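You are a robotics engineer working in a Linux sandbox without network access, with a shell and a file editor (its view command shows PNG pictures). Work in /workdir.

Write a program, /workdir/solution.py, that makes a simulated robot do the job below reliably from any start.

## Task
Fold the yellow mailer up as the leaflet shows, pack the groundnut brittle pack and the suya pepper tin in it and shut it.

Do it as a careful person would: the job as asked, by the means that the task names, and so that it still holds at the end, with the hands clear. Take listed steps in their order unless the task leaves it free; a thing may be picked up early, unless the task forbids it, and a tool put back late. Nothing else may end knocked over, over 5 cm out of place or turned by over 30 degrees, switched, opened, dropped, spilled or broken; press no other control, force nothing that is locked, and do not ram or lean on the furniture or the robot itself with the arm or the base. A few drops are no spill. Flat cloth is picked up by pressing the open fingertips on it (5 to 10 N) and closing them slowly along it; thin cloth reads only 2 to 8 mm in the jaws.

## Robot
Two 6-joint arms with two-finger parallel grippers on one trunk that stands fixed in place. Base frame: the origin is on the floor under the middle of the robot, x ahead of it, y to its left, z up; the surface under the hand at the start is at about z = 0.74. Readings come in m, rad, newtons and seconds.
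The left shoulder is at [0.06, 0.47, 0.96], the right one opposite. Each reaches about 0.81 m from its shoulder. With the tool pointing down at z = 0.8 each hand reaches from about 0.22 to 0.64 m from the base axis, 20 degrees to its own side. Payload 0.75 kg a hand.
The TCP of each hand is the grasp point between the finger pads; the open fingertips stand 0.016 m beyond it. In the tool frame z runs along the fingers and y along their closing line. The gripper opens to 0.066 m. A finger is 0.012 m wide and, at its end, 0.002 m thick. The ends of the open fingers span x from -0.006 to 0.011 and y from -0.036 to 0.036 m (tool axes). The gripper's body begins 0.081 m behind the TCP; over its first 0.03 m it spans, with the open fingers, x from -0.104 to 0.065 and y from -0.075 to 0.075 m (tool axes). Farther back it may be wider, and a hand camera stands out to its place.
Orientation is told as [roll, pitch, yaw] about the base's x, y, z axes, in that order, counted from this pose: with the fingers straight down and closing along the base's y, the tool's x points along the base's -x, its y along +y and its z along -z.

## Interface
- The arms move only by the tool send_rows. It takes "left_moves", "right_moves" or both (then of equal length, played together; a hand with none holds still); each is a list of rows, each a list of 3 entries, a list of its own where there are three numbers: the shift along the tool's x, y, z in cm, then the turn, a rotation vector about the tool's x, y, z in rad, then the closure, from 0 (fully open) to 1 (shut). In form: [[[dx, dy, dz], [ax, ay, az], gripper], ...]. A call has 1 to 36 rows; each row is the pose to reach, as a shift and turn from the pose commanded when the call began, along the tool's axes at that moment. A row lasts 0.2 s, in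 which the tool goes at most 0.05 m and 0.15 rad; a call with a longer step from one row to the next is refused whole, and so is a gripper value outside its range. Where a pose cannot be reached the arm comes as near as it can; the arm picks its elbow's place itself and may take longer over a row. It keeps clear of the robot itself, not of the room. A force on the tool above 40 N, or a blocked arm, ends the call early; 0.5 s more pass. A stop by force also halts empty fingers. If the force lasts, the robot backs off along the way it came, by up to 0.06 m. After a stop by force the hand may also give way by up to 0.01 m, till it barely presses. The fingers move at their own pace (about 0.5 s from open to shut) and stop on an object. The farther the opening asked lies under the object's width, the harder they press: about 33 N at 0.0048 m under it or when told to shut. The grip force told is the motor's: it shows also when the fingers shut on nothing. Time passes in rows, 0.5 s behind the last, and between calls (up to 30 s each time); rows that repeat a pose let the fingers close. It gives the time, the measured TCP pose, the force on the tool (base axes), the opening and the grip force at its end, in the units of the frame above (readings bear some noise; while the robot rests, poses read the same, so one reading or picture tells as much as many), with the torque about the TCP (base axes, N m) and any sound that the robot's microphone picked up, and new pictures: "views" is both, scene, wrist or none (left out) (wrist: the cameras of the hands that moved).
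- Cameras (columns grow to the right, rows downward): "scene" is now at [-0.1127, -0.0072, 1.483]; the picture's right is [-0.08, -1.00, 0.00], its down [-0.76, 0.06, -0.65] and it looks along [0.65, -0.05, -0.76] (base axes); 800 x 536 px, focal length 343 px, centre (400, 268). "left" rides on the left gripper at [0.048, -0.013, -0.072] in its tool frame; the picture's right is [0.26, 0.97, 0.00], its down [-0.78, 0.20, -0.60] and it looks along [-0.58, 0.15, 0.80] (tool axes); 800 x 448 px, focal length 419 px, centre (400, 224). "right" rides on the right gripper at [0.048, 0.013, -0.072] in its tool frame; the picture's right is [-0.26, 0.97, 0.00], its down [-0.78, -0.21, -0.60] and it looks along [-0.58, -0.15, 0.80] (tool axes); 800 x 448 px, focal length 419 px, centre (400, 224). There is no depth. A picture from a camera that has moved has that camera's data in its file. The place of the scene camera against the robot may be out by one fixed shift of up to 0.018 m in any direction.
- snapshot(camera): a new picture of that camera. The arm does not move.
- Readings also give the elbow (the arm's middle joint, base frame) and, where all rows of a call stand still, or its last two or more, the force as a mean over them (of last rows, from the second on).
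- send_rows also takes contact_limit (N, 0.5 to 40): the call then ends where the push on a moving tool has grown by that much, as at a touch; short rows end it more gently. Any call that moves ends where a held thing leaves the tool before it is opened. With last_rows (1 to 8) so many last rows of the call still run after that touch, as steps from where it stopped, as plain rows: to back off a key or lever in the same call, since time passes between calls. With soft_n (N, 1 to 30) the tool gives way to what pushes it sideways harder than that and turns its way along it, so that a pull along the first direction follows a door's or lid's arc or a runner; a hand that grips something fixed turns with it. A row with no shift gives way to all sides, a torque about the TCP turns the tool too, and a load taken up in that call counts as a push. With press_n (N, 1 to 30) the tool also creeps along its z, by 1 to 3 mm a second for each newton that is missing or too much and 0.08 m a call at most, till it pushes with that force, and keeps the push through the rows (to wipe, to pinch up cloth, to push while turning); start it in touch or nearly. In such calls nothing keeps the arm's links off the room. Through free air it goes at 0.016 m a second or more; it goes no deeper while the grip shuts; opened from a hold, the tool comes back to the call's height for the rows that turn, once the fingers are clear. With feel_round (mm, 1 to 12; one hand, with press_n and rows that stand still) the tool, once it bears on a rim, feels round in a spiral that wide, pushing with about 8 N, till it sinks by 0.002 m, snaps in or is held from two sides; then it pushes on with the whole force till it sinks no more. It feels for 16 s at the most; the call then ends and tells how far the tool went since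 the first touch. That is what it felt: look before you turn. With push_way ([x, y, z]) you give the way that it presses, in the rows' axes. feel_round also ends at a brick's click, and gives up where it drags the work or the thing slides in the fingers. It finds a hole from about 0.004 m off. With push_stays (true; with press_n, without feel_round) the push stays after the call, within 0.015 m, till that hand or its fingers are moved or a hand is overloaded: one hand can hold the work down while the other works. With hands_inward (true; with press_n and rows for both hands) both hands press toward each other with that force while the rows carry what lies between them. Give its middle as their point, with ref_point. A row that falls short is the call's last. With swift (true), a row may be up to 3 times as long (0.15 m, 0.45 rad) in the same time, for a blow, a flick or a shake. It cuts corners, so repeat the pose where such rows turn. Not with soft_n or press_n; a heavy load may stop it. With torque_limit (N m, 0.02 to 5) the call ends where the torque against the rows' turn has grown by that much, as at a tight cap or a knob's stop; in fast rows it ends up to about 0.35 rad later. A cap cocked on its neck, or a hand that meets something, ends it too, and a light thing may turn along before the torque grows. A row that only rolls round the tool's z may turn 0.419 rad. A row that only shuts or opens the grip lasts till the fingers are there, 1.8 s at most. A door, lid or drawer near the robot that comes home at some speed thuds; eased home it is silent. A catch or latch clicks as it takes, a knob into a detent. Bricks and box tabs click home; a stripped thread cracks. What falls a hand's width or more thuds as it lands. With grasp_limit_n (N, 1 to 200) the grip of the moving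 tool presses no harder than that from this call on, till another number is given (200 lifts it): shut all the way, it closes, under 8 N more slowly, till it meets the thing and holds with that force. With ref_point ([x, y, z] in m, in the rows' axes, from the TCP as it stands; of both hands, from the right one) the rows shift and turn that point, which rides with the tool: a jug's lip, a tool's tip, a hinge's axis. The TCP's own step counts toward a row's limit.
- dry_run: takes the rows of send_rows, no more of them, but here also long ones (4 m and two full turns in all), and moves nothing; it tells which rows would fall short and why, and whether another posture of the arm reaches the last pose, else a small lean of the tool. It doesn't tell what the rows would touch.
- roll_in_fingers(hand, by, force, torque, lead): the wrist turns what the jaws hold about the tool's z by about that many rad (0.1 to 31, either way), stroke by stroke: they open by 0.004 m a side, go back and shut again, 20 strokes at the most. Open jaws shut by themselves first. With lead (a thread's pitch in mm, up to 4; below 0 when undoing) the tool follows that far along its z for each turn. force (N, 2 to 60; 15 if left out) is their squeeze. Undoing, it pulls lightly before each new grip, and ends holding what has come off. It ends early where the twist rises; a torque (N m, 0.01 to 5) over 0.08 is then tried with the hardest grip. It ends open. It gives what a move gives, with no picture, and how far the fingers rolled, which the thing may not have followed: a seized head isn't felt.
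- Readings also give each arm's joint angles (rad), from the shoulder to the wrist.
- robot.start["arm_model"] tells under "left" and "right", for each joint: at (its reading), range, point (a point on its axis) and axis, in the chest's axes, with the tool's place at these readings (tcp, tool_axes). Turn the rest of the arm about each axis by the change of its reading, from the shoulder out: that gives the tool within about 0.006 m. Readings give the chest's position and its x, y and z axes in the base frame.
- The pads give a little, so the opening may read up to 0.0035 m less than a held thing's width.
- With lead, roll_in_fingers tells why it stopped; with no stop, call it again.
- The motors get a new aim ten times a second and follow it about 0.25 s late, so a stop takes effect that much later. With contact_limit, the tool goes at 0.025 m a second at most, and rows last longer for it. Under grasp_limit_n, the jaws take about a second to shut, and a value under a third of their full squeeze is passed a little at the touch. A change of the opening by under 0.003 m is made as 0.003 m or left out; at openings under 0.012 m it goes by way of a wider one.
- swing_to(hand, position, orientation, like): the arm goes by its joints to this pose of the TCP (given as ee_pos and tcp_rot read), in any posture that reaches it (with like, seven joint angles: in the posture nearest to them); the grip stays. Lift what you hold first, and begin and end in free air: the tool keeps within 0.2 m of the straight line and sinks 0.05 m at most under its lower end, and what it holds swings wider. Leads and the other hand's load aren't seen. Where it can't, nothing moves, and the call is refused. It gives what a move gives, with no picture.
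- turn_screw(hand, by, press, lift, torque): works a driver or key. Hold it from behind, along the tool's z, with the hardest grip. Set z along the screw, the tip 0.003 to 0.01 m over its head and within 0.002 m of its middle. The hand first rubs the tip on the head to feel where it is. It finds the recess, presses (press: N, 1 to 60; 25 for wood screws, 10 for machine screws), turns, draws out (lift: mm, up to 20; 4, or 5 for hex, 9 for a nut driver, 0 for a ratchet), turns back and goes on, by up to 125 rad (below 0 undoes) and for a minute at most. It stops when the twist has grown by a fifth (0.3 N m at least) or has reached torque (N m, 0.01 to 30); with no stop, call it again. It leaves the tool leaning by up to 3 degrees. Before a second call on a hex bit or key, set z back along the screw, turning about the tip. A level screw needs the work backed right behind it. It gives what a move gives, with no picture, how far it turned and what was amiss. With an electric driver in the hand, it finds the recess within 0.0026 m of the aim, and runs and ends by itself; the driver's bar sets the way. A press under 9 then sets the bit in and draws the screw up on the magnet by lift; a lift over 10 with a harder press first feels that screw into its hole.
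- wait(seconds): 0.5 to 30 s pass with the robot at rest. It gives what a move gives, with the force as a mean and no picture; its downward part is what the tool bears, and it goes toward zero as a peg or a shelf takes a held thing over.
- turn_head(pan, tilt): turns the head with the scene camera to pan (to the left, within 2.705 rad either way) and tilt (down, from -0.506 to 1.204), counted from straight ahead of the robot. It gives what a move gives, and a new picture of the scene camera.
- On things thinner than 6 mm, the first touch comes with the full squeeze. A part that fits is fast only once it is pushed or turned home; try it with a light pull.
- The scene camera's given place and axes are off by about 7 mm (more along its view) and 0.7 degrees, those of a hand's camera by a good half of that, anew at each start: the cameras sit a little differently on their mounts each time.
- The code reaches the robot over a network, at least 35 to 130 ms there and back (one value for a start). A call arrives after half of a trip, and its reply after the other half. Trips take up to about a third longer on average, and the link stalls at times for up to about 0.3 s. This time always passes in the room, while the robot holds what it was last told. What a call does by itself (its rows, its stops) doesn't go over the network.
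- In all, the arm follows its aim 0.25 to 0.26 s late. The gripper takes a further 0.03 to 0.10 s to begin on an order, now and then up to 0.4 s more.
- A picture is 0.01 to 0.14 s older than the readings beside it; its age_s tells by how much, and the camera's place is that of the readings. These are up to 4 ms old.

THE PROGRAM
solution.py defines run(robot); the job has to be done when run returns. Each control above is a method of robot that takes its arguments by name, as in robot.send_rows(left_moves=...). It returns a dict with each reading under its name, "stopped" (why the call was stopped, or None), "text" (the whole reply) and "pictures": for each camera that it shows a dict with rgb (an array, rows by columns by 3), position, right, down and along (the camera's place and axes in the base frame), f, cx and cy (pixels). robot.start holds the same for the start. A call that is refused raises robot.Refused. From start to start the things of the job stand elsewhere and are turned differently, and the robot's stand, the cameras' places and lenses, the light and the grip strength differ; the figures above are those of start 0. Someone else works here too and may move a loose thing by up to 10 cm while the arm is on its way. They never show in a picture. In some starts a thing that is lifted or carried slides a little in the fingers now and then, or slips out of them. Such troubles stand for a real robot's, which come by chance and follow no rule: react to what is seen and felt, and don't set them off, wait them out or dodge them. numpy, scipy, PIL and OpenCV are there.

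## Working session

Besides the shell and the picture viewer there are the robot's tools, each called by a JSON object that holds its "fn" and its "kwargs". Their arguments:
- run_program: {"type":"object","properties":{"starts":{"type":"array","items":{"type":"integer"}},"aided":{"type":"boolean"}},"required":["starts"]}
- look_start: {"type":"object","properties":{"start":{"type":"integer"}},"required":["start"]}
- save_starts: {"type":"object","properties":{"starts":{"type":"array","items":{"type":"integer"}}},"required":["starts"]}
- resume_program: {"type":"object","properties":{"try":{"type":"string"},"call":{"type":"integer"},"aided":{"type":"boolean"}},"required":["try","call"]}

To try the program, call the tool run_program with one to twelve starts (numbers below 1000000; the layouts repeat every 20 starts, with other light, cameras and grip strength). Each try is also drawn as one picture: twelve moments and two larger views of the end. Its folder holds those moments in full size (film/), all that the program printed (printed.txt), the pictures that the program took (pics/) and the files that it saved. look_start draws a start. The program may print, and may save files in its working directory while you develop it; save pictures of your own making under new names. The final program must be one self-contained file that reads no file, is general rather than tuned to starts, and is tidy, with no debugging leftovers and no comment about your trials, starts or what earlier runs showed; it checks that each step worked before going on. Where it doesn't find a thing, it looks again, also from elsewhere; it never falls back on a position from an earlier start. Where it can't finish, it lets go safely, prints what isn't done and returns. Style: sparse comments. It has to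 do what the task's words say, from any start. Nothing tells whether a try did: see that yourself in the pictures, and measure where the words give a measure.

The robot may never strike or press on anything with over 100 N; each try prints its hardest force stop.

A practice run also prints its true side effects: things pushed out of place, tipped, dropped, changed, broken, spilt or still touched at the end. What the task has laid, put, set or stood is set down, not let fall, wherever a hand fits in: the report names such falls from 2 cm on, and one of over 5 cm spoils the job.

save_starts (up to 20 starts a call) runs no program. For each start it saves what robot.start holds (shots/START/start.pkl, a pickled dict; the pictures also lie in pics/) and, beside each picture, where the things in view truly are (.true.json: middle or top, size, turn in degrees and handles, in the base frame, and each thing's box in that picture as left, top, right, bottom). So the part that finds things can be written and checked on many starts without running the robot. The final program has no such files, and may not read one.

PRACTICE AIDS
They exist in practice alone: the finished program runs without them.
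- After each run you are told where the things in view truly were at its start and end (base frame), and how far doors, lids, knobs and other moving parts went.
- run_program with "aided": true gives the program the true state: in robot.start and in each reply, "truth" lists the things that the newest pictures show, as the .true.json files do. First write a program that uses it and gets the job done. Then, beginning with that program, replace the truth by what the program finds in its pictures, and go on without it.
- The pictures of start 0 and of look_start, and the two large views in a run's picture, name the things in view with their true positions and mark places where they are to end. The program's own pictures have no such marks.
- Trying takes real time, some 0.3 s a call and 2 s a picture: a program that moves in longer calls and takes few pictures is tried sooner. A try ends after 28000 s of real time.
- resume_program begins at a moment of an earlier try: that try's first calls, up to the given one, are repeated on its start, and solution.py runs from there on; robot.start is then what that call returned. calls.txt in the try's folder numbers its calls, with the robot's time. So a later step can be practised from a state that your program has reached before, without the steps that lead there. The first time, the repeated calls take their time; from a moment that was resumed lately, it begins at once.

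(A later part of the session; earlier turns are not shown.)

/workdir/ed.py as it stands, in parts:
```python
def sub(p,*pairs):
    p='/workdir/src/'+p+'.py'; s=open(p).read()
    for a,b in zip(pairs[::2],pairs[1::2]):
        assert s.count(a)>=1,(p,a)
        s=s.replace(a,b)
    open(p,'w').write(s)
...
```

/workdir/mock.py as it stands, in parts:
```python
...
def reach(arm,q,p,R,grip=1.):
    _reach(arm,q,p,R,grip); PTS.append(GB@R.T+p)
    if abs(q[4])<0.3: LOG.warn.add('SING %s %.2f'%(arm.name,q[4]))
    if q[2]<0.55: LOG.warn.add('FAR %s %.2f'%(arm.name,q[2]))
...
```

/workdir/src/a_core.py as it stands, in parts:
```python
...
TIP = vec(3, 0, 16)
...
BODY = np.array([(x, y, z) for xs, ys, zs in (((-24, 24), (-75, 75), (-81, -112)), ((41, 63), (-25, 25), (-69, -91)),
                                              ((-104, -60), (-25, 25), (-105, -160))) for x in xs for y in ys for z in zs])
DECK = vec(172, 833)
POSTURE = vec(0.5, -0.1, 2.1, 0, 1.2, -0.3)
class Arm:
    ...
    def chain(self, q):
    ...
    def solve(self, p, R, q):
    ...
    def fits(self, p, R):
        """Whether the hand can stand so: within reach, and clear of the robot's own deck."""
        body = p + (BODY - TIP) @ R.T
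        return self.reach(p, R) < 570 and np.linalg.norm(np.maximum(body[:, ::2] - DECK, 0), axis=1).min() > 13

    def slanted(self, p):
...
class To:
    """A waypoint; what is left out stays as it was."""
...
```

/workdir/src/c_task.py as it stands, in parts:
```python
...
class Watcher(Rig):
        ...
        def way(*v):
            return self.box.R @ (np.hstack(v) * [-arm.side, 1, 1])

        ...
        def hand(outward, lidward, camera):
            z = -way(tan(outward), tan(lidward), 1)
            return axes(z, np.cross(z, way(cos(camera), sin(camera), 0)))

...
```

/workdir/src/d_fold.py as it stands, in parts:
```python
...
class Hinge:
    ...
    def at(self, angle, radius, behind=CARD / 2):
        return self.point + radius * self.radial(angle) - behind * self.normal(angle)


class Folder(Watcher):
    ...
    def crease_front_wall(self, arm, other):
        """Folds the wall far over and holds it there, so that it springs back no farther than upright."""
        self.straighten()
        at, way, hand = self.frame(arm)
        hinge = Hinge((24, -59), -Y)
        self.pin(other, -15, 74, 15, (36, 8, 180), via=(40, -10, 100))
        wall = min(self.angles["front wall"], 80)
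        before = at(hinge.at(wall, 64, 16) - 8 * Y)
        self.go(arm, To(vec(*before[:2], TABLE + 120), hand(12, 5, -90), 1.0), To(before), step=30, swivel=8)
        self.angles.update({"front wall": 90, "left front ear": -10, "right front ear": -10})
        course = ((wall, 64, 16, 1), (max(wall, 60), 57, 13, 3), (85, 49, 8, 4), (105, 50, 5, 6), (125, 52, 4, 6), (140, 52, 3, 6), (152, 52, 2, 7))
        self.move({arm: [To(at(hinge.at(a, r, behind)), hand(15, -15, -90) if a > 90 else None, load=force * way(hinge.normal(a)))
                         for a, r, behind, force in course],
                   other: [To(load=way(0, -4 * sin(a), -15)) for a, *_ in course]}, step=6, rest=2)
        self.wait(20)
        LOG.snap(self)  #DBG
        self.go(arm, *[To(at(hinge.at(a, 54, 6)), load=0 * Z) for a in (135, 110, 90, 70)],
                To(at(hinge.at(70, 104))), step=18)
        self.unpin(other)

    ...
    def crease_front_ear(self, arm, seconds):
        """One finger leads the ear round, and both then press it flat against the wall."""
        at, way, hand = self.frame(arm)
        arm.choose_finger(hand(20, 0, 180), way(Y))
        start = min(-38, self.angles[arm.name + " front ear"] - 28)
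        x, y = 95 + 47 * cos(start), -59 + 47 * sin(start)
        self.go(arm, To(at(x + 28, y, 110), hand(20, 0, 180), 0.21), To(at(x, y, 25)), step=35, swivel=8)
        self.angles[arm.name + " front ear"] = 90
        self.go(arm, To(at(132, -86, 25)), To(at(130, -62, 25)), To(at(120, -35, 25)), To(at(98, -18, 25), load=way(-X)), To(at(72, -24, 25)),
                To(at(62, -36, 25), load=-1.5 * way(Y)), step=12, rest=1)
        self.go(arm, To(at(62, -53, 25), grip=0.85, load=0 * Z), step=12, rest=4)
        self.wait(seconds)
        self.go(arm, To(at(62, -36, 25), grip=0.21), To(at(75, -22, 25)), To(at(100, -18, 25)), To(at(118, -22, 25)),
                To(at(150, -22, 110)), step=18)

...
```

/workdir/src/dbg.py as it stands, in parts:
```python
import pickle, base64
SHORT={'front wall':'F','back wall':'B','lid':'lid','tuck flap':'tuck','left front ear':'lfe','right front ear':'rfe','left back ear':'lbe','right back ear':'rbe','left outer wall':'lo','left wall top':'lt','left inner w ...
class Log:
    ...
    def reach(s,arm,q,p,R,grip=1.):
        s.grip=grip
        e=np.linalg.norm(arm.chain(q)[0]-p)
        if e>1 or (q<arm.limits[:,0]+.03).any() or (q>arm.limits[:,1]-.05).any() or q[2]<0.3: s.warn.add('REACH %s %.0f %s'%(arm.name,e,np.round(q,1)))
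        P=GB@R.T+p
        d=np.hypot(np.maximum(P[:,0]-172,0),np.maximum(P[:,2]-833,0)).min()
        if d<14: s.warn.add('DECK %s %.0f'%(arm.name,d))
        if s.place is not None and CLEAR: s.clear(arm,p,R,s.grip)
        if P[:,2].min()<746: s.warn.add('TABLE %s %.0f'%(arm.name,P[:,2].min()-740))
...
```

```bash
cd /workdir && cat ed.py && cat > e1.py <<'E'
from ed import *
sub('d_fold','''To(at(x + 28, y, 110), hand(20, 0, 180), 0.21), To(at(x, y, 25))''','''To(at(x + 28, y, 110), hand(20, 0, 180), 0.75), To(at(x, y, 25))''',
'''To(at(132, -86, 25)), To(at(130, -62, 25)), To(at(120, -35, 25)), To(at(98, -18, 25), load=way(-X)), To(at(72, -24, 25)),
                To(at(62, -36, 25), load=-1.5 * way(Y)), step=12, rest=1)''',
'''To(at(132, -86, 25)), To(at(130, -62, 25), grip=0.3), To(at(120, -35, 25), grip=0.21),
                To(at(98, -18, 25), load=way(-X)), To(at(72, -24, 25)), To(at(62, -36, 25), load=-1.5 * way(Y)), step=12, rest=1)''',
'''TABLE + 120), hand(12, 5, -90), 1.0)''','''TABLE + 120), hand(12, 10, -90), 1.0)''')
sub('a_core','''        """Whether the hand can stand so: within reach, and clear of the robot's own deck."""
        body = p + (BODY - TIP) @ R.T
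        return self.reach(p, R) < 570 and np.linalg.norm(np.maximum(body[:, ::2] - DECK, 0), axis=1).min() > 13
''','''        """Whether the hand can stand so: within reach, and clear of the robot's own deck, also as the robot reads it."""
        if self.reach(p, R) > 570:
            return False
        q = self.solve(p - R @ TIP, R, POSTURE)
        body = np.vstack([p + BODY @ R.T for p, R, *_ in (self.chain(q), self.chain(q - self.offset))])
        return np.linalg.norm(np.maximum(body[:, ::2] - DECK, 0), axis=1).min() > 13
''')
E
python3 e1.py && sed -i 's/if d<14: s.warn/if d<float(os.environ.get("DK",14)): s.warn/; s/^import pickle, base64$/import pickle, base64, os/' src/dbg.py && time DK=24 python3 mock.py 0 354 0 -90 && DK=20 python3 mock.py 0 347 12 -87 | head -20
```

```text
def sub(p,*pairs):
    p='/workdir/src/'+p+'.py'; s=open(p).read()
    for a,b in zip(pairs[::2],pairs[1::2]):
        assert s.count(a)>=1,(p,a)
        s=s.replace(a,b)
    open(p,'w').write(s)
def method(p,name,text):
    import re
    p='/workdir/src/'+p+'.py'; s=open(p).read()
    m=re.search(r'^( *)def %s\(.*?(?=^\1(def |@)|^\S|\Z)'%name,s,re.S|re.M); assert m,name
    old=m.group(0); tail=old[len(old.rstrip('\n')):]
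    open(p,'w').write(s[:m.start()]+(text.strip('\n')+tail if text else '')+s[m.end():])
[89, 87, 154, 68, 48, 113] 188
crease_front_wall:8 DECK right 21
crease_front_wall:11 DECK right 23
crease_front_ear:6 DECK right 18
crease_front_ear:8 DECK right 19
crease_front_ear:6 DECK left 18
crease_front_ear:8 DECK left 19
pin:6 SING right 0.28
pin:7 SING right 0.27
raise_back_wall:14 DECK left 21
raise_back_wall:14 DECK left 13
raise_back_wall:14 DECK left 14
raise_back_wall:14 DECK left 23
raise_back_wall:18 DECK left 23
unpin:2 SING right 0.27
scoop_side:6 DECK left 23
scoop_side:9 DECK left 23
roll_side:14 SING right 0.28
roll_side:14 SING left 0.28
fold_wings:27 DECK left 17
rest:3 SING left 0.26
[89, 87, 153, 78, 48, 113] 195
crease_front_wall:8 DECK right 20
crease_front_ear:6 DECK right 20
crease_front_ear:6 DECK left 14
crease_front_ear:8 DECK left 14
pin:6 SING right 0.28
pin:7 SING right 0.27
raise_back_wall:14 DECK left 14
raise_back_wall:14 DECK left 15
raise_back_wall:14 DECK left 15
raise_back_wall:14 DECK left 19
raise_back_wall:18 DECK left 19
unpin:2 SING right 0.27
scoop_side:6 DECK left 19
scoop_side:9 DECK left 19
roll_side:14 SING right 0.30
roll_side:14 SING left 0.29
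rest:3 SING left 0.25
real	0m2.396s
user	0m2.541s
sys	0m0.040s
```

```bash
cd /workdir && SNAP=0 python3 mk.py 0 8
```

```text
1883 lines
```

{"fn": "run_program", "kwargs": {"starts": [120,121,122,123,125,126,127,128,130,132,136,137], "aided": true}}

```text
start 120: the program ran to its end; ended at 720 s after 248 calls; force stops 0; side effects: none; picture: runs/077_start120/film.png
truly, at the start (base frame, m): yellow mailer middle [0.38, -0.142, 0.741], turned -28.0 degrees; groundnut brittle pack middle [0.423, -0.402, 0.749], turned 6.0 degrees; yellow mailer inside top [0.382, -0.139, 0.743], turned -28.0 degrees; suya pepper tin middle [0.563, 0.239, 0.749], turned -50.0 degrees; yellow mailer left lid wing middle [0.368, 0.071, 0.741], turned to 0.0 degrees (shut 90.0, open 0.0); yellow mailer left back ear middle [0.316, -0.006, 0.741], turned to 0.0 degrees (shut 90.0, open 0.0); yellow mailer right front ear middle [0.445, -0.279, 0.741], turned to -0.0 degrees (shut 90.0, open 0.0); yellow mailer lid middle [0.465, 0.018, 0.741], turned to -0.0 degrees (shut 90.0, open 0.0); yellow mailer back wall middle [0.423, -0.061, 0.741], turned to -0.0 degrees (shut 90.0, open 0.0); yellow mailer left outer wall middle [0.265, -0.081, 0.741], turned to -0.0 degrees (shut 90.0, open 0.0); yellow mailer tuck flap middle [0.506, 0.094, 0.741], turned to -0.0 degrees (shut 90.0, open 0.0); yellow mailer left wall top middle [0.233, -0.064, 0.741], turned to 0.0 degrees (shut 90.0, open 0.0); yellow mailer front wall middle [0.338, -0.223, 0.741], turned to 0.0 degrees (shut 90.0, open 0.0); yellow mailer left inner wall middle [0.202, -0.048, 0.741], turned to 0.0 degrees (shut 90.0, open 0.0); yellow mailer right outer wall middle [0.496, -0.204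, 0.741], turned to -0.0 degrees (shut 90.0, open 0.0); yellow mailer right wall top middle [0.528, -0.221, 0.741], turned to 0.0 degrees (shut 90.0, open 0.0)
truly, at the end (base frame, m): yellow mailer middle [0.376, 0.0, 0.741], turned -90.0 degrees; yellow mailer left wall top middle [0.376, 0.095, 0.807], turned to 83.1 degrees (shut 90.0, open 0.0); yellow mailer right wall top middle [0.375, -0.095, 0.807], turned to 80.5 degrees (shut 90.0, open 0.0); yellow mailer left outer wall middle [0.376, 0.099, 0.774], turned to 89.6 degrees (shut 90.0, open 0.0); yellow mailer left lid wing middle [0.377, 0.088, 0.78], turned to 89.1 degrees (shut 90.0, open 0.0); yellow mailer left inner wall middle [0.376, 0.092, 0.775], turned to 96.2 degrees (shut 90.0, open 0.0); yellow mailer right outer wall middle [0.375, -0.098, 0.774], turned to 89.6 degrees (shut 90.0, open 0.0); yellow mailer right lid wing middle [0.376, -0.087, 0.78], turned to 89.1 degrees (shut 90.0, open 0.0); yellow mailer right inner wall middle [0.375, -0.091, 0.776], turned to 98.8 degrees (shut 90.0, open 0.0); yellow mailer lid middle [0.376, 0.0, 0.804], turned to 91.5 degrees (shut 90.0, open 0.0); yellow mailer front wall middle [0.316, 0.0, 0.774], turned to 89.4 degrees (shut 90.0, open 0.0); yellow mailer tuck flap middle [0.319, 0.0, 0.773], turned to 88.1 degrees (shut 90.0, open 0.0); yellow mailer back wall middle [0.434, 0.0, 0.774], turned to 90.8 degrees (shut 90.0, open 0.0); leaflet middle [0.79, 0.226, 0.873], turned -89.0 degrees
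truly, parts that move: yellow mailer left lid wing turns from 90 (shut) to 0 (open) degrees: 0 at the start, -3.6 to 90.6 on the way, 89.1 at the end; yellow mailer left back ear turns from 90 (shut) to 0 (open) degrees: 0 at the start, 0 to 168.9 on the way, 89.5 at the end; yellow mailer right front ear turns from 90 (shut) to 0 (open) degrees: -0 at the start, -34.3 to 170 on the way, 89.5 at the end; yellow mailer lid turns from 90 (shut) to 0 (open) degrees: -0 at the start, -34 to 91.5 on the way, 91.5 at the end; yellow mailer back wall turns from 90 (shut) to 0 (open) degrees: -0 at the start, -0.1 to 92.3 on the way, 90.8 at the end; yellow mailer left outer wall turns from 90 (shut) to 0 (open) degrees: -0 at the start, -0 to 90.4 on the way, 89.6 at the end; yellow mailer tuck flap turns from 90 (shut) to 0 (open) degrees: -0 at the start, -3.7 to 121.4 on the way, 88.1 at the end; yellow mailer left wall top turns from 90 (shut) to 0 (open) degrees: 0 at the start, -0.1 to 98.3 on the way, 83.1 at the end
The mailer is folded, packed and shut.

start 121: the program ran to its end; ended at 685 s after 234 calls; force stops 0; side effects: none; picture: runs/077_start121/film.png
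truly, at the start (base frame, m): yellow mailer middle [0.319, 0.087, 0.741], turned -100.0 degrees; groundnut brittle pack middle [0.526, -0.193, 0.749], turned -97.0 degrees; yellow mailer inside top [0.323, 0.086, 0.743], turned -100.0 degrees; suya pepper tin middle [0.56, 0.285, 0.749], turned 7.0 degrees; yellow mailer left outer wall middle [0.341, 0.216, 0.741], turned to -0.0 degrees (shut 90.0, open 0.0); yellow mailer left wall top middle [0.347, 0.251, 0.741], turned to 0.0 degrees (shut 90.0, open 0.0); yellow mailer left back ear middle [0.428, 0.191, 0.741], turned to 0.0 degrees (shut 90.0, open 0.0); yellow mailer left inner wall middle [0.353, 0.286, 0.741], turned to 0.0 degrees (shut 90.0, open 0.0); yellow mailer left front ear middle [0.25, 0.221, 0.741], turned to -0.0 degrees (shut 90.0, open 0.0); yellow mailer back wall middle [0.409, 0.071, 0.741], turned to -0.0 degrees (shut 90.0, open 0.0); yellow mailer left lid wing middle [0.517, 0.166, 0.741], turned to 0.0 degrees (shut 90.0, open 0.0); yellow mailer right outer wall middle [0.297, -0.042, 0.741], turned to -0.0 degrees (shut 90.0, open 0.0); yellow mailer right wall top middle [0.291, -0.078, 0.741], turned to 0.0 degrees (shut 90.0, open 0.0); yellow mailer front wall middle [0.229, 0.102, 0.741], turned to 0.0 degrees (shut 90.0, open 0.0); yellow mailer right inner wall middle [0.285, -0.112, 0.741], turned to 0.0 degrees (shut 90.0, open 0.0); yellow mailer right front ear middle [0.21, -0.018, 0.741], turned to -0.0 degrees (shut 90.0, open 0.0)
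truly, at the end (base frame, m): yellow mailer right wall top middle [0.373, -0.092, 0.807], turned to 82.9 degrees (shut 90.0, open 0.0); yellow mailer left wall top middle [0.371, 0.098, 0.807], turned to 81.0 degrees (shut 90.0, open 0.0); yellow mailer right outer wall middle [0.373, -0.096, 0.774], turned to 89.6 degrees (shut 90.0, open 0.0); yellow mailer left outer wall middle [0.371, 0.101, 0.774], turned to 89.6 degrees (shut 90.0, open 0.0); yellow mailer right lid wing middle [0.374, -0.085, 0.78], turned to 89.1 degrees (shut 90.0, open 0.0); yellow mailer left lid wing middle [0.372, 0.09, 0.78], turned to 89.1 degrees (shut 90.0, open 0.0); yellow mailer left inner wall middle [0.371, 0.094, 0.776], turned to 98.3 degrees (shut 90.0, open 0.0); yellow mailer right inner wall middle [0.373, -0.089, 0.775], turned to 96.5 degrees (shut 90.0, open 0.0); yellow mailer lid middle [0.373, 0.003, 0.804], turned to 91.5 degrees (shut 90.0, open 0.0); yellow mailer front wall middle [0.313, 0.002, 0.774], turned to 89.4 degrees (shut 90.0, open 0.0); yellow mailer tuck flap middle [0.316, 0.002, 0.773], turned to 88.1 degrees (shut 90.0, open 0.0); yellow mailer back wall middle [0.431, 0.003, 0.774], turned to 90.8 degrees (shut 90.0, open 0.0); leaflet middle [0.739, 0.371, 0.873], turned -96.0 degrees
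truly, parts that move: yellow mailer left outer wall turns from 90 (shut) to 0 (open) degrees: -0 at the start, -0.1 to 90.4 on the way, 89.6 at the end; yellow mailer left wall top turns from 90 (shut) to 0 (open) degrees: 0 at the start, 0 to 98.4 on the way, 81 at the end; yellow mailer left back ear turns from 90 (shut) to 0 (open) degrees: 0 at the start, 0 to 167.9 on the way, 89.5 at the end; yellow mailer left inner wall turns from 90 (shut) to 0 (open) degrees: 0 at the start, 0 to 108.2 on the way, 98.3 at the end; yellow mailer left front ear turns from 90 (shut) to 0 (open) degrees: -0 at the start, -23.4 to 170.6 on the way, 89.5 at the end; yellow mailer back wall turns from 90 (shut) to 0 (open) degrees: -0 at the start, -0 to 92.3 on the way, 90.8 at the end; yellow mailer left lid wing turns from 90 (shut) to 0 (open) degrees: 0 at the start, -0.4 to 91.1 on the way, 89.1 at the end; yellow mailer right outer wall turns from 90 (shut) to 0 (open) degrees: -0 at the start, -0 to 90.4 on the way, 89.6 at the end
The mailer is folded, packed and shut.

start 122: the program ran to its end; ended at 695 s after 230 calls; force stops 0; side effects: none; picture: runs/077_start122/film.png
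truly, at the start (base frame, m): yellow mailer middle [0.314, -0.02, 0.741], turned -76.0 degrees; groundnut brittle pack middle [0.414, -0.39, 0.749], turned -125.0 degrees; yellow mailer inside top [0.318, -0.019, 0.743], turned -76.0 degrees; suya pepper tin middle [0.368, 0.26, 0.749], turned 120.0 degrees; yellow mailer right wall top middle [0.355, -0.181, 0.741], turned to 0.0 degrees (shut 90.0, open 0.0); yellow mailer right inner wall middle [0.364, -0.216, 0.741], turned to 0.0 degrees (shut 90.0, open 0.0); yellow mailer right outer wall middle [0.347, -0.147, 0.741], turned to -0.0 degrees (shut 90.0, open 0.0); yellow mailer right back ear middle [0.432, -0.115, 0.741], turned to 0.0 degrees (shut 90.0, open 0.0); yellow mailer right front ear middle [0.257, -0.159, 0.741], turned to -0.0 degrees (shut 90.0, open 0.0); yellow mailer left back ear middle [0.372, 0.12, 0.741], turned to 0.0 degrees (shut 90.0, open 0.0); yellow mailer left outer wall middle [0.282, 0.107, 0.741], turned to -0.0 degrees (shut 90.0, open 0.0); yellow mailer left wall top middle [0.273, 0.142, 0.741], turned to 0.0 degrees (shut 90.0, open 0.0); yellow mailer right lid wing middle [0.518, -0.083, 0.741], turned to 0.0 degrees (shut 90.0, open 0.0); yellow mailer left inner wall middle [0.265, 0.176, 0.741], turned to 0.0 degrees (shut 90.0, open 0.0); yellow mailer back wall middle [0.403, 0.003, 0.741], turned to -0.0 degrees (shut 90.0, open 0.0); yellow mailer left lid wing middle [0.463, 0.133, 0.741], turned to 0.0 degrees (shut 90.0, open 0.0)
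truly, at the end (base frame, m): yellow mailer left wall top middle [0.364, 0.086, 0.807], turned to 83.6 degrees (shut 90.0, open 0.0); yellow mailer right wall top middle [0.37, -0.104, 0.807], turned to 80.6 degrees (shut 90.0, open 0.0); yellow mailer left outer wall middle [0.364, 0.089, 0.774], turned to 89.6 degrees (shut 90.0, open 0.0); yellow mailer right outer wall middle [0.37, -0.108, 0.774], turned to 89.6 degrees (shut 90.0, open 0.0); yellow mailer left lid wing middle [0.365, 0.078, 0.78], turned to 89.1 degrees (shut 90.0, open 0.0); yellow mailer left inner wall middle [0.364, 0.082, 0.775], turned to 95.7 degrees (shut 90.0, open 0.0); yellow mailer right lid wing middle [0.37, -0.097, 0.78], turned to 89.1 degrees (shut 90.0, open 0.0); yellow mailer right inner wall middle [0.37, -0.101, 0.776], turned to 98.7 degrees (shut 90.0, open 0.0); yellow mailer lid middle [0.367, -0.009, 0.804], turned to 91.3 degrees (shut 90.0, open 0.0); yellow mailer front wall middle [0.308, -0.011, 0.774], turned to 89.4 degrees (shut 90.0, open 0.0); yellow mailer tuck flap middle [0.311, -0.011, 0.773], turned to 88.3 degrees (shut 90.0, open 0.0); yellow mailer back wall middle [0.425, -0.007, 0.774], turned to 91.0 degrees (shut 90.0, open 0.0); leaflet middle [0.663, 0.337, 0.873], turned -75.0 degrees
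truly, parts that move: yellow mailer right wall top turns from 90 (shut) to 0 (open) degrees: 0 at the start, 0 to 98.2 on the way, 80.6 at the end; yellow mailer right inner wall turns from 90 (shut) to 0 (open) degrees: 0 at the start, 0 to 109 on the way, 98.7 at the end; yellow mailer right outer wall turns from 90 (shut) to 0 (open) degrees: -0 at the start, -0 to 90.4 on the way, 89.6 at the end; yellow mailer right back ear turns from 90 (shut) to 0 (open) degrees: 0 at the start, 0 to 169.6 on the way, 89.5 at the end; yellow mailer right front ear turns from 90 (shut) to 0 (open) degrees: -0 at the start, -20.6 to 169.5 on the way, 89.5 at the end; yellow mailer left back ear turns from 90 (shut) to 0 (open) degrees: 0 at the start, 0 to 168.6 on the way, 89.5 at the end; yellow mailer left outer wall turns from 90 (shut) to 0 (open) degrees: -0 at the start, -0 to 90.4 on the way, 89.6 at the end; yellow mailer left wall top turns from 90 (shut) to 0 (open) degrees: 0 at the start, 0 to 98.6 on the way, 83.6 at the end
The mailer is folded, packed and shut.

start 123: the program ran to its end; ended at 697 s after 239 calls; force stops 0; side effects: none; picture: runs/077_start123/film.png
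truly, at the start (base frame, m): yellow mailer middle [0.324, -0.098, 0.741], turned -61.0 degrees; groundnut brittle pack middle [0.546, -0.266, 0.749], turned 15.0 degrees; yellow mailer inside top [0.327, -0.096, 0.743], turned -61.0 degrees; suya pepper tin middle [0.509, 0.209, 0.749], turned -52.0 degrees; yellow mailer left back ear middle [0.344, 0.052, 0.741], turned to 0.0 degrees (shut 90.0, open 0.0); yellow mailer left outer wall middle [0.26, 0.017, 0.741], turned to -0.0 degrees (shut 90.0, open 0.0); yellow mailer left lid wing middle [0.429, 0.088, 0.741], turned to 0.0 degrees (shut 90.0, open 0.0); yellow mailer left wall top middle [0.243, 0.049, 0.741], turned to 0.0 degrees (shut 90.0, open 0.0); yellow mailer back wall middle [0.404, -0.053, 0.741], turned to -0.0 degrees (shut 90.0, open 0.0); yellow mailer right outer wall middle [0.387, -0.212, 0.741], turned to -0.0 degrees (shut 90.0, open 0.0); yellow mailer left inner wall middle [0.226, 0.079, 0.741], turned to 0.0 degrees (shut 90.0, open 0.0); yellow mailer right wall top middle [0.404, -0.244, 0.741], turned to 0.0 degrees (shut 90.0, open 0.0); yellow mailer right front ear middle [0.303, -0.247, 0.741], turned to -0.0 degrees (shut 90.0, open 0.0); yellow mailer right inner wall middle [0.421, -0.275, 0.741], turned to 0.0 degrees (shut 90.0, open 0.0); yellow mailer lid middle [0.482, -0.01, 0.741], turned to -0.0 degrees (shut 90.0, open 0.0); yellow mailer right back ear middle [0.461, -0.16, 0.741], turned to 0.0 degrees (shut 90.0, open 0.0)
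truly, at the end (base frame, m): yellow mailer right wall top middle [0.365, -0.097, 0.807], turned to 81.4 degrees (shut 90.0, open 0.0); yellow mailer left wall top middle [0.367, 0.093, 0.807], turned to 81.8 degrees (shut 90.0, open 0.0); yellow mailer right outer wall middle [0.365, -0.101, 0.774], turned to 89.6 degrees (shut 90.0, open 0.0); yellow mailer right lid wing middle [0.366, -0.09, 0.78], turned to 89.1 degrees (shut 90.0, open 0.0); yellow mailer right inner wall middle [0.365, -0.094, 0.776], turned to 97.9 degrees (shut 90.0, open 0.0); yellow mailer left outer wall middle [0.367, 0.096, 0.774], turned to 89.6 degrees (shut 90.0, open 0.0); yellow mailer left lid wing middle [0.368, 0.085, 0.78], turned to 89.1 degrees (shut 90.0, open 0.0); yellow mailer left inner wall middle [0.367, 0.089, 0.775], turned to 97.5 degrees (shut 90.0, open 0.0); yellow mailer lid middle [0.367, -0.002, 0.804], turned to 91.5 degrees (shut 90.0, open 0.0); yellow mailer front wall middle [0.307, -0.002, 0.774], turned to 89.4 degrees (shut 90.0, open 0.0); yellow mailer tuck flap middle [0.31, -0.002, 0.773], turned to 88.1 degrees (shut 90.0, open 0.0); yellow mailer back wall middle [0.424, -0.003, 0.774], turned to 90.8 degrees (shut 90.0, open 0.0); leaflet middle [0.716, 0.415, 0.873], turned -86.0 degrees
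truly, parts that move: yellow mailer left back ear turns from 90 (shut) to 0 (open) degrees: 0 at the start, 0 to 165.7 on the way, 89.5 at the end; yellow mailer left outer wall turns from 90 (shut) to 0 (open) degrees: -0 at the start, -0 to 90.4 on the way, 89.6 at the end; yellow mailer left lid wing turns from 90 (shut) to 0 (open) degrees: 0 at the start, -4.5 to 91.8 on the way, 89.1 at the end; yellow mailer left wall top turns from 90 (shut) to 0 (open) degrees: 0 at the start, -0.1 to 98.5 on the way, 81.8 at the end; yellow mailer back wall turns from 90 (shut) to 0 (open) degrees: -0 at the start, -0 to 92.3 on the way, 90.8 at the end; yellow mailer right outer wall turns from 90 (shut) to 0 (open) degrees: -0 at the start, -0 to 90.4 on the way, 89.6 at the end; yellow mailer left inner wall turns from 90 (shut) to 0 (open) degrees: 0 at the start, 0 to 109.1 on the way, 97.5 at the end; yellow mailer right wall top turns from 90 (shut) to 0 (open) degrees: 0 at the start, -0.1 to 98.3 on the way, 81.4 at the end
The mailer is folded, packed and shut.

start 125: the program ran to its end; ended at 724 s after 249 calls; force stops 1, the hardest at 40 N; side effects: none; picture: runs/077_start125/film.png
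truly, at the start (base frame, m): yellow mailer middle [0.396, -0.092, 0.741], turned -130.0 degrees; groundnut brittle pack middle [0.465, -0.383, 0.749], turned 91.0 degrees; yellow mailer inside top [0.399, -0.095, 0.743], turned -130.0 degrees; suya pepper tin middle [0.417, 0.206, 0.749], turned 48.0 degrees; yellow mailer left front ear middle [0.405, 0.059, 0.741], turned to -0.0 degrees (shut 90.0, open 0.0); yellow mailer front wall middle [0.326, -0.033, 0.741], turned to 0.0 degrees (shut 90.0, open 0.0); yellow mailer right back ear middle [0.387, -0.243, 0.741], turned to 0.0 degrees (shut 90.0, open 0.0); yellow mailer left outer wall middle [0.48, 0.008, 0.741], turned to -0.0 degrees (shut 90.0, open 0.0); yellow mailer right lid wing middle [0.464, -0.294, 0.741], turned to 0.0 degrees (shut 90.0, open 0.0); yellow mailer left wall top middle [0.503, 0.036, 0.741], turned to 0.0 degrees (shut 90.0, open 0.0); yellow mailer right inner wall middle [0.266, -0.247, 0.741], turned to 0.0 degrees (shut 90.0, open 0.0); yellow mailer left inner wall middle [0.526, 0.063, 0.741], turned to 0.0 degrees (shut 90.0, open 0.0); yellow mailer right wall top middle [0.289, -0.22, 0.741], turned to 0.0 degrees (shut 90.0, open 0.0); yellow mailer right outer wall middle [0.312, -0.192, 0.741], turned to -0.0 degrees (shut 90.0, open 0.0); yellow mailer right front ear middle [0.249, -0.127, 0.741], turned to -0.0 degrees (shut 90.0, open 0.0); yellow mailer back wall middle [0.466, -0.151, 0.741], turned to -0.0 degrees (shut 90.0, open 0.0)
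truly, at the end (base frame, m): yellow mailer left wall top middle [0.368, 0.096, 0.807], turned to 80.4 degrees (shut 90.0, open 0.0); yellow mailer right wall top middle [0.378, -0.094, 0.807], turned to 83.0 degrees (shut 90.0, open 0.0); yellow mailer left outer wall middle [0.368, 0.099, 0.774], turned to 89.6 degrees (shut 90.0, open 0.0); yellow mailer right outer wall middle [0.378, -0.098, 0.774], turned to 89.6 degrees (shut 90.0, open 0.0); yellow mailer left lid wing middle [0.37, 0.088, 0.78], turned to 89.1 degrees (shut 90.0, open 0.0); yellow mailer right lid wing middle [0.379, -0.087, 0.78], turned to 89.1 degrees (shut 90.0, open 0.0); yellow mailer left inner wall middle [0.368, 0.092, 0.776], turned to 98.9 degrees (shut 90.0, open 0.0); yellow mailer right inner wall middle [0.378, -0.091, 0.775], turned to 96.4 degrees (shut 90.0, open 0.0); yellow mailer lid middle [0.374, 0.001, 0.804], turned to 91.5 degrees (shut 90.0, open 0.0); yellow mailer front wall middle [0.314, -0.002, 0.774], turned to 89.4 degrees (shut 90.0, open 0.0); yellow mailer tuck flap middle [0.317, -0.002, 0.773], turned to 88.1 degrees (shut 90.0, open 0.0); yellow mailer back wall middle [0.432, 0.004, 0.774], turned to 90.8 degrees (shut 90.0, open 0.0)
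truly, parts that move: yellow mailer left front ear turns from 90 (shut) to 0 (open) degrees: -0 at the start, -25.9 to 169.5 on the way, 89.5 at the end; yellow mailer front wall turns from 90 (shut) to 0 (open) degrees: 0 at the start, 0 to 147.2 on the way, 89.4 at the end; yellow mailer right back ear turns from 90 (shut) to 0 (open) degrees: 0 at the start, 0 to 163.1 on the way, 89.5 at the end; yellow mailer left outer wall turns from 90 (shut) to 0 (open) degrees: -0 at the start, -0.1 to 90.4 on the way, 89.6 at the end; yellow mailer right lid wing turns from 90 (shut) to 0 (open) degrees: 0 at the start, -3.5 to 91.8 on the way, 89.1 at the end; yellow mailer left wall top turns from 90 (shut) to 0 (open) degrees: 0 at the start, -0.1 to 98.5 on the way, 80.4 at the end; yellow mailer right inner wall turns from 90 (shut) to 0 (open) degrees: 0 at the start, 0 to 107.7 on the way, 96.4 at the end; yellow mailer left inner wall turns from 90 (shut) to 0 (open) degrees: 0 at the start, 0 to 106.6 on the way, 98.9 at the end
The mailer is folded, packed and shut.

start 126: the program ran to its end; ended at 693 s after 242 calls; force stops 0; side effects: none; picture: runs/077_start126/film.png
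truly, at the start (base frame, m): yellow mailer middle [0.289, 0.003, 0.741], turned -95.0 degrees; groundnut brittle pack middle [0.474, -0.292, 0.749], turned 38.0 degrees; yellow mailer inside top [0.293, 0.003, 0.743], turned -95.0 degrees; suya pepper tin middle [0.467, 0.274, 0.749], turned 111.0 degrees; yellow mailer left back ear middle [0.389, 0.117, 0.741], turned to 0.0 degrees (shut 90.0, open 0.0); yellow mailer left wall top middle [0.303, 0.17, 0.741], turned to 0.0 degrees (shut 90.0, open 0.0); yellow mailer left outer wall middle [0.3, 0.134, 0.741], turned to -0.0 degrees (shut 90.0, open 0.0); yellow mailer left inner wall middle [0.306, 0.205, 0.741], turned to 0.0 degrees (shut 90.0, open 0.0); yellow mailer left lid wing middle [0.48, 0.099, 0.741], turned to 0.0 degrees (shut 90.0, open 0.0); yellow mailer back wall middle [0.381, -0.004, 0.741], turned to -0.0 degrees (shut 90.0, open 0.0); yellow mailer lid middle [0.47, -0.012, 0.741], turned to -0.0 degrees (shut 90.0, open 0.0); yellow mailer left front ear middle [0.209, 0.132, 0.741], turned to -0.0 degrees (shut 90.0, open 0.0); yellow mailer right wall top middle [0.276, -0.163, 0.741], turned to 0.0 degrees (shut 90.0, open 0.0); yellow mailer right inner wall middle [0.273, -0.198, 0.741], turned to 0.0 degrees (shut 90.0, open 0.0); yellow mailer right outer wall middle [0.278, -0.127, 0.741], turned to -0.0 degrees (shut 90.0, open 0.0); yellow mailer right back ear middle [0.369, -0.125, 0.741], turned to 0.0 degrees (shut 90.0, open 0.0)
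truly, at the end (base frame, m): yellow mailer left wall top middle [0.377, 0.099, 0.807], turned to 82.1 degrees (shut 90.0, open 0.0); yellow mailer right wall top middle [0.381, -0.091, 0.807], turned to 80.5 degrees (shut 90.0, open 0.0); yellow mailer left outer wall middle [0.377, 0.102, 0.774], turned to 89.6 degrees (shut 90.0, open 0.0); yellow mailer right outer wall middle [0.381, -0.095, 0.774], turned to 89.6 degrees (shut 90.0, open 0.0); yellow mailer left lid wing middle [0.378, 0.091, 0.78], turned to 89.1 degrees (shut 90.0, open 0.0); yellow mailer right lid wing middle [0.381, -0.084, 0.78], turned to 89.1 degrees (shut 90.0, open 0.0); yellow mailer left inner wall middle [0.377, 0.095, 0.775], turned to 97.2 degrees (shut 90.0, open 0.0); yellow mailer right inner wall middle [0.38, -0.088, 0.776], turned to 98.8 degrees (shut 90.0, open 0.0); yellow mailer lid middle [0.379, 0.004, 0.804], turned to 91.5 degrees (shut 90.0, open 0.0); yellow mailer front wall middle [0.319, 0.003, 0.774], turned to 89.4 degrees (shut 90.0, open 0.0); yellow mailer tuck flap middle [0.323, 0.003, 0.773], turned to 88.1 degrees (shut 90.0, open 0.0); yellow mailer back wall middle [0.437, 0.005, 0.774], turned to 90.8 degrees (shut 90.0, open 0.0); leaflet middle [0.689, 0.29, 0.873], turned -99.0 degrees
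truly, parts that move: yellow mailer left back ear turns from 90 (shut) to 0 (open) degrees: 0 at the start, 0 to 170.3 on the way, 89.5 at the end; yellow mailer left wall top turns from 90 (shut) to 0 (open) degrees: 0 at the start, 0 to 98.4 on the way, 82.1 at the end; yellow mailer left outer wall turns from 90 (shut) to 0 (open) degrees: -0 at the start, -0 to 90.4 on the way, 89.6 at the end; yellow mailer left inner wall turns from 90 (shut) to 0 (open) degrees: 0 at the start, 0 to 108.3 on the way, 97.2 at the end; yellow mailer left lid wing turns from 90 (shut) to 0 (open) degrees: 0 at the start, -3.5 to 91.2 on the way, 89.1 at the end; yellow mailer back wall turns from 90 (shut) to 0 (open) degrees: -0 at the start, -0 to 92.3 on the way, 90.8 at the end; yellow mailer lid turns from 90 (shut) to 0 (open) degrees: -0 at the start, -34.4 to 91.5 on the way, 91.5 at the end; yellow mailer left front ear turns from 90 (shut) to 0 (open) degrees: -0 at the start, -30.5 to 169.1 on the way, 89.5 at the end
The mailer is folded, packed and shut.

start 127: the program ran to its end; ended at 742 s after 261 calls; force stops 0; side effects: none; picture: runs/077_start127/film.png
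truly, at the start (base frame, m): yellow mailer middle [0.326, 0.051, 0.741], turned -53.0 degrees; groundnut brittle pack middle [0.649, -0.106, 0.749], turned 170.0 degrees; yellow mailer inside top [0.329, 0.054, 0.743], turned -53.0 degrees; suya pepper tin middle [0.467, 0.34, 0.749], turned -117.0 degrees; yellow mailer left lid wing middle [0.404, 0.25, 0.741], turned to 0.0 degrees (shut 90.0, open 0.0); yellow mailer left back ear middle [0.324, 0.202, 0.741], turned to 0.0 degrees (shut 90.0, open 0.0); yellow mailer lid middle [0.471, 0.161, 0.741], turned to -0.0 degrees (shut 90.0, open 0.0); yellow mailer tuck flap middle [0.539, 0.213, 0.741], turned to -0.0 degrees (shut 90.0, open 0.0); yellow mailer back wall middle [0.399, 0.107, 0.741], turned to -0.0 degrees (shut 90.0, open 0.0); yellow mailer left outer wall middle [0.247, 0.155, 0.741], turned to -0.0 degrees (shut 90.0, open 0.0); yellow mailer left wall top middle [0.225, 0.184, 0.741], turned to 0.0 degrees (shut 90.0, open 0.0); yellow mailer left inner wall middle [0.204, 0.212, 0.741], turned to 0.0 degrees (shut 90.0, open 0.0); yellow mailer right lid wing middle [0.538, 0.073, 0.741], turned to 0.0 degrees (shut 90.0, open 0.0); leaflet middle [0.752, 0.293, 0.873], turned -86.0 degrees; yellow mailer right back ear middle [0.471, 0.009, 0.741], turned to 0.0 degrees (shut 90.0, open 0.0); yellow mailer front wall middle [0.254, -0.004, 0.741], turned to 0.0 degrees (shut 90.0, open 0.0)
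truly, at the end (base frame, m): yellow mailer left wall top middle [0.371, 0.094, 0.807], turned to 84.0 degrees (shut 90.0, open 0.0); yellow mailer right wall top middle [0.369, -0.097, 0.807], turned to 80.6 degrees (shut 90.0, open 0.0); yellow mailer left outer wall middle [0.371, 0.097, 0.774], turned to 89.6 degrees (shut 90.0, open 0.0); yellow mailer right outer wall middle [0.369, -0.1, 0.774], turned to 89.6 degrees (shut 90.0, open 0.0); yellow mailer left lid wing middle [0.372, 0.086, 0.78], turned to 89.1 degrees (shut 90.0, open 0.0); yellow mailer left inner wall middle [0.371, 0.09, 0.775], turned to 95.3 degrees (shut 90.0, open 0.0); yellow mailer right lid wing middle [0.37, -0.089, 0.78], turned to 89.1 degrees (shut 90.0, open 0.0); yellow mailer right inner wall middle [0.369, -0.093, 0.776], turned to 98.7 degrees (shut 90.0, open 0.0); yellow mailer lid middle [0.371, -0.002, 0.804], turned to 91.5 degrees (shut 90.0, open 0.0); yellow mailer front wall middle [0.311, -0.001, 0.774], turned to 89.4 degrees (shut 90.0, open 0.0); yellow mailer tuck flap middle [0.314, -0.001, 0.773], turned to 88.1 degrees (shut 90.0, open 0.0); yellow mailer back wall middle [0.428, -0.002, 0.774], turned to 90.8 degrees (shut 90.0, open 0.0); leaflet middle [0.752, 0.293, 0.873], turned -86.0 degrees
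truly, parts that move: yellow mailer left lid wing turns from 90 (shut) to 0 (open) degrees: 0 at the start, -3.8 to 91.5 on the way, 89.1 at the end; yellow mailer left back ear turns from 90 (shut) to 0 (open) degrees: 0 at the start, 0 to 166.2 on the way, 89.5 at the end; yellow mailer lid turns from 90 (shut) to 0 (open) degrees: -0 at the start, -34.4 to 91.5 on the way, 91.5 at the end; yellow mailer tuck flap turns from 90 (shut) to 0 (open) degrees: -0 at the start, -3.9 to 124.2 on the way, 88.1 at the end; yellow mailer back wall turns from 90 (shut) to 0 (open) degrees: -0 at the start, -0 to 92.3 on the way, 90.8 at the end; yellow mailer left outer wall turns from 90 (shut) to 0 (open) degrees: -0 at the start, -0 to 90.4 on the way, 89.6 at the end; yellow mailer left wall top turns from 90 (shut) to 0 (open) degrees: 0 at the start, -0.1 to 98.8 on the way, 84 at the end; yellow mailer left inner wall turns from 90 (shut) to 0 (open) degrees: 0 at the start, 0 to 107.7 on the way, 95.3 at the end
The mailer is folded, packed and shut.

start 128: the program ran to its end; ended at 770 s after 259 calls; force stops 1, the hardest at 40 N; side effects: none; picture: runs/077_start128/film.png
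truly, at the start (base frame, m): yellow mailer middle [0.382, 0.054, 0.741], turned -51.0 degrees; groundnut brittle pack middle [0.612, -0.193, 0.749], turned -64.0 degrees; yellow mailer inside top [0.385, 0.056, 0.743], turned -51.0 degrees; suya pepper tin middle [0.409, 0.412, 0.749], turned -42.0 degrees; yellow mailer right front ear middle [0.389, -0.097, 0.741], turned to -0.0 degrees (shut 90.0, open 0.0); yellow mailer front wall middle [0.311, -0.004, 0.741], turned to 0.0 degrees (shut 90.0, open 0.0); yellow mailer right outer wall middle [0.465, -0.048, 0.741], turned to -0.0 degrees (shut 90.0, open 0.0); yellow mailer right wall top middle [0.487, -0.076, 0.741], turned to 0.0 degrees (shut 90.0, open 0.0); yellow mailer left back ear middle [0.375, 0.205, 0.741], turned to 0.0 degrees (shut 90.0, open 0.0); yellow mailer left outer wall middle [0.299, 0.155, 0.741], turned to -0.0 degrees (shut 90.0, open 0.0); yellow mailer left wall top middle [0.277, 0.183, 0.741], turned to 0.0 degrees (shut 90.0, open 0.0); yellow mailer right inner wall middle [0.51, -0.103, 0.741], turned to 0.0 degrees (shut 90.0, open 0.0); yellow mailer left lid wing middle [0.453, 0.255, 0.741], turned to 0.0 degrees (shut 90.0, open 0.0); yellow mailer left inner wall middle [0.254, 0.21, 0.741], turned to 0.0 degrees (shut 90.0, open 0.0); yellow mailer left front ear middle [0.236, 0.091, 0.741], turned to -0.0 degrees (shut 90.0, open 0.0); yellow mailer right back ear middle [0.529, 0.017, 0.741], turned to 0.0 degrees (shut 90.0, open 0.0)
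truly, at the end (base frame, m): yellow mailer right wall top middle [0.378, -0.091, 0.807], turned to 82.5 degrees (shut 90.0, open 0.0); yellow mailer left wall top middle [0.371, 0.1, 0.807], turned to 79.9 degrees (shut 90.0, open 0.0); yellow mailer right outer wall middle [0.378, -0.094, 0.774], turned to 89.6 degrees (shut 90.0, open 0.0); yellow mailer left outer wall middle [0.371, 0.103, 0.774], turned to 89.7 degrees (shut 90.0, open 0.0); yellow mailer right lid wing middle [0.379, -0.083, 0.78], turned to 89.1 degrees (shut 90.0, open 0.0); yellow mailer left lid wing middle [0.373, 0.092, 0.78], turned to 89.1 degrees (shut 90.0, open 0.0); yellow mailer right inner wall middle [0.378, -0.087, 0.775], turned to 96.8 degrees (shut 90.0, open 0.0); yellow mailer left inner wall middle [0.371, 0.096, 0.776], turned to 99.4 degrees (shut 90.0, open 0.0); yellow mailer lid middle [0.375, 0.004, 0.804], turned to 91.5 degrees (shut 90.0, open 0.0); yellow mailer front wall middle [0.315, 0.002, 0.774], turned to 89.4 degrees (shut 90.0, open 0.0); yellow mailer tuck flap middle [0.318, 0.002, 0.773], turned to 88.1 degrees (shut 90.0, open 0.0); yellow mailer back wall middle [0.433, 0.006, 0.774], turned to 90.8 degrees (shut 90.0, open 0.0); leaflet middle [0.689, 0.47, 0.873], turned -81.0 degrees
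truly, parts that move: yellow mailer right front ear turns from 90 (shut) to 0 (open) degrees: -0 at the start, -42.3 to 169.4 on the way, 89.5 at the end; yellow mailer front wall turns from 90 (shut) to 0 (open) degrees: 0 at the start, 0 to 151.8 on the way, 89.4 at the end; yellow mailer right outer wall turns from 90 (shut) to 0 (open) degrees: -0 at the start, -0 to 90.4 on the way, 89.6 at the end; yellow mailer right wall top turns from 90 (shut) to 0 (open) degrees: 0 at the start, -0.1 to 98.3 on the way, 82.5 at the end; yellow mailer left back ear turns from 90 (shut) to 0 (open) degrees: 0 at the start, 0 to 169.9 on the way, 89.5 at the end; yellow mailer left outer wall turns from 90 (shut) to 0 (open) degrees: -0 at the start, -0.1 to 90.5 on the way, 89.7 at the end; yellow mailer left wall top turns from 90 (shut) to 0 (open) degrees: 0 at the start, -0.1 to 98.5 on the way, 79.9 at the end; yellow mailer right inner wall turns from 90 (shut) to 0 (open) degrees: 0 at the start, 0 to 105.4 on the way, 96.8 at the end
The mailer is folded, packed and shut.

start 130: the program ran to its end; ended at 695 s after 235 calls; force stops 0; side effects: none; picture: runs/077_start130/film.png
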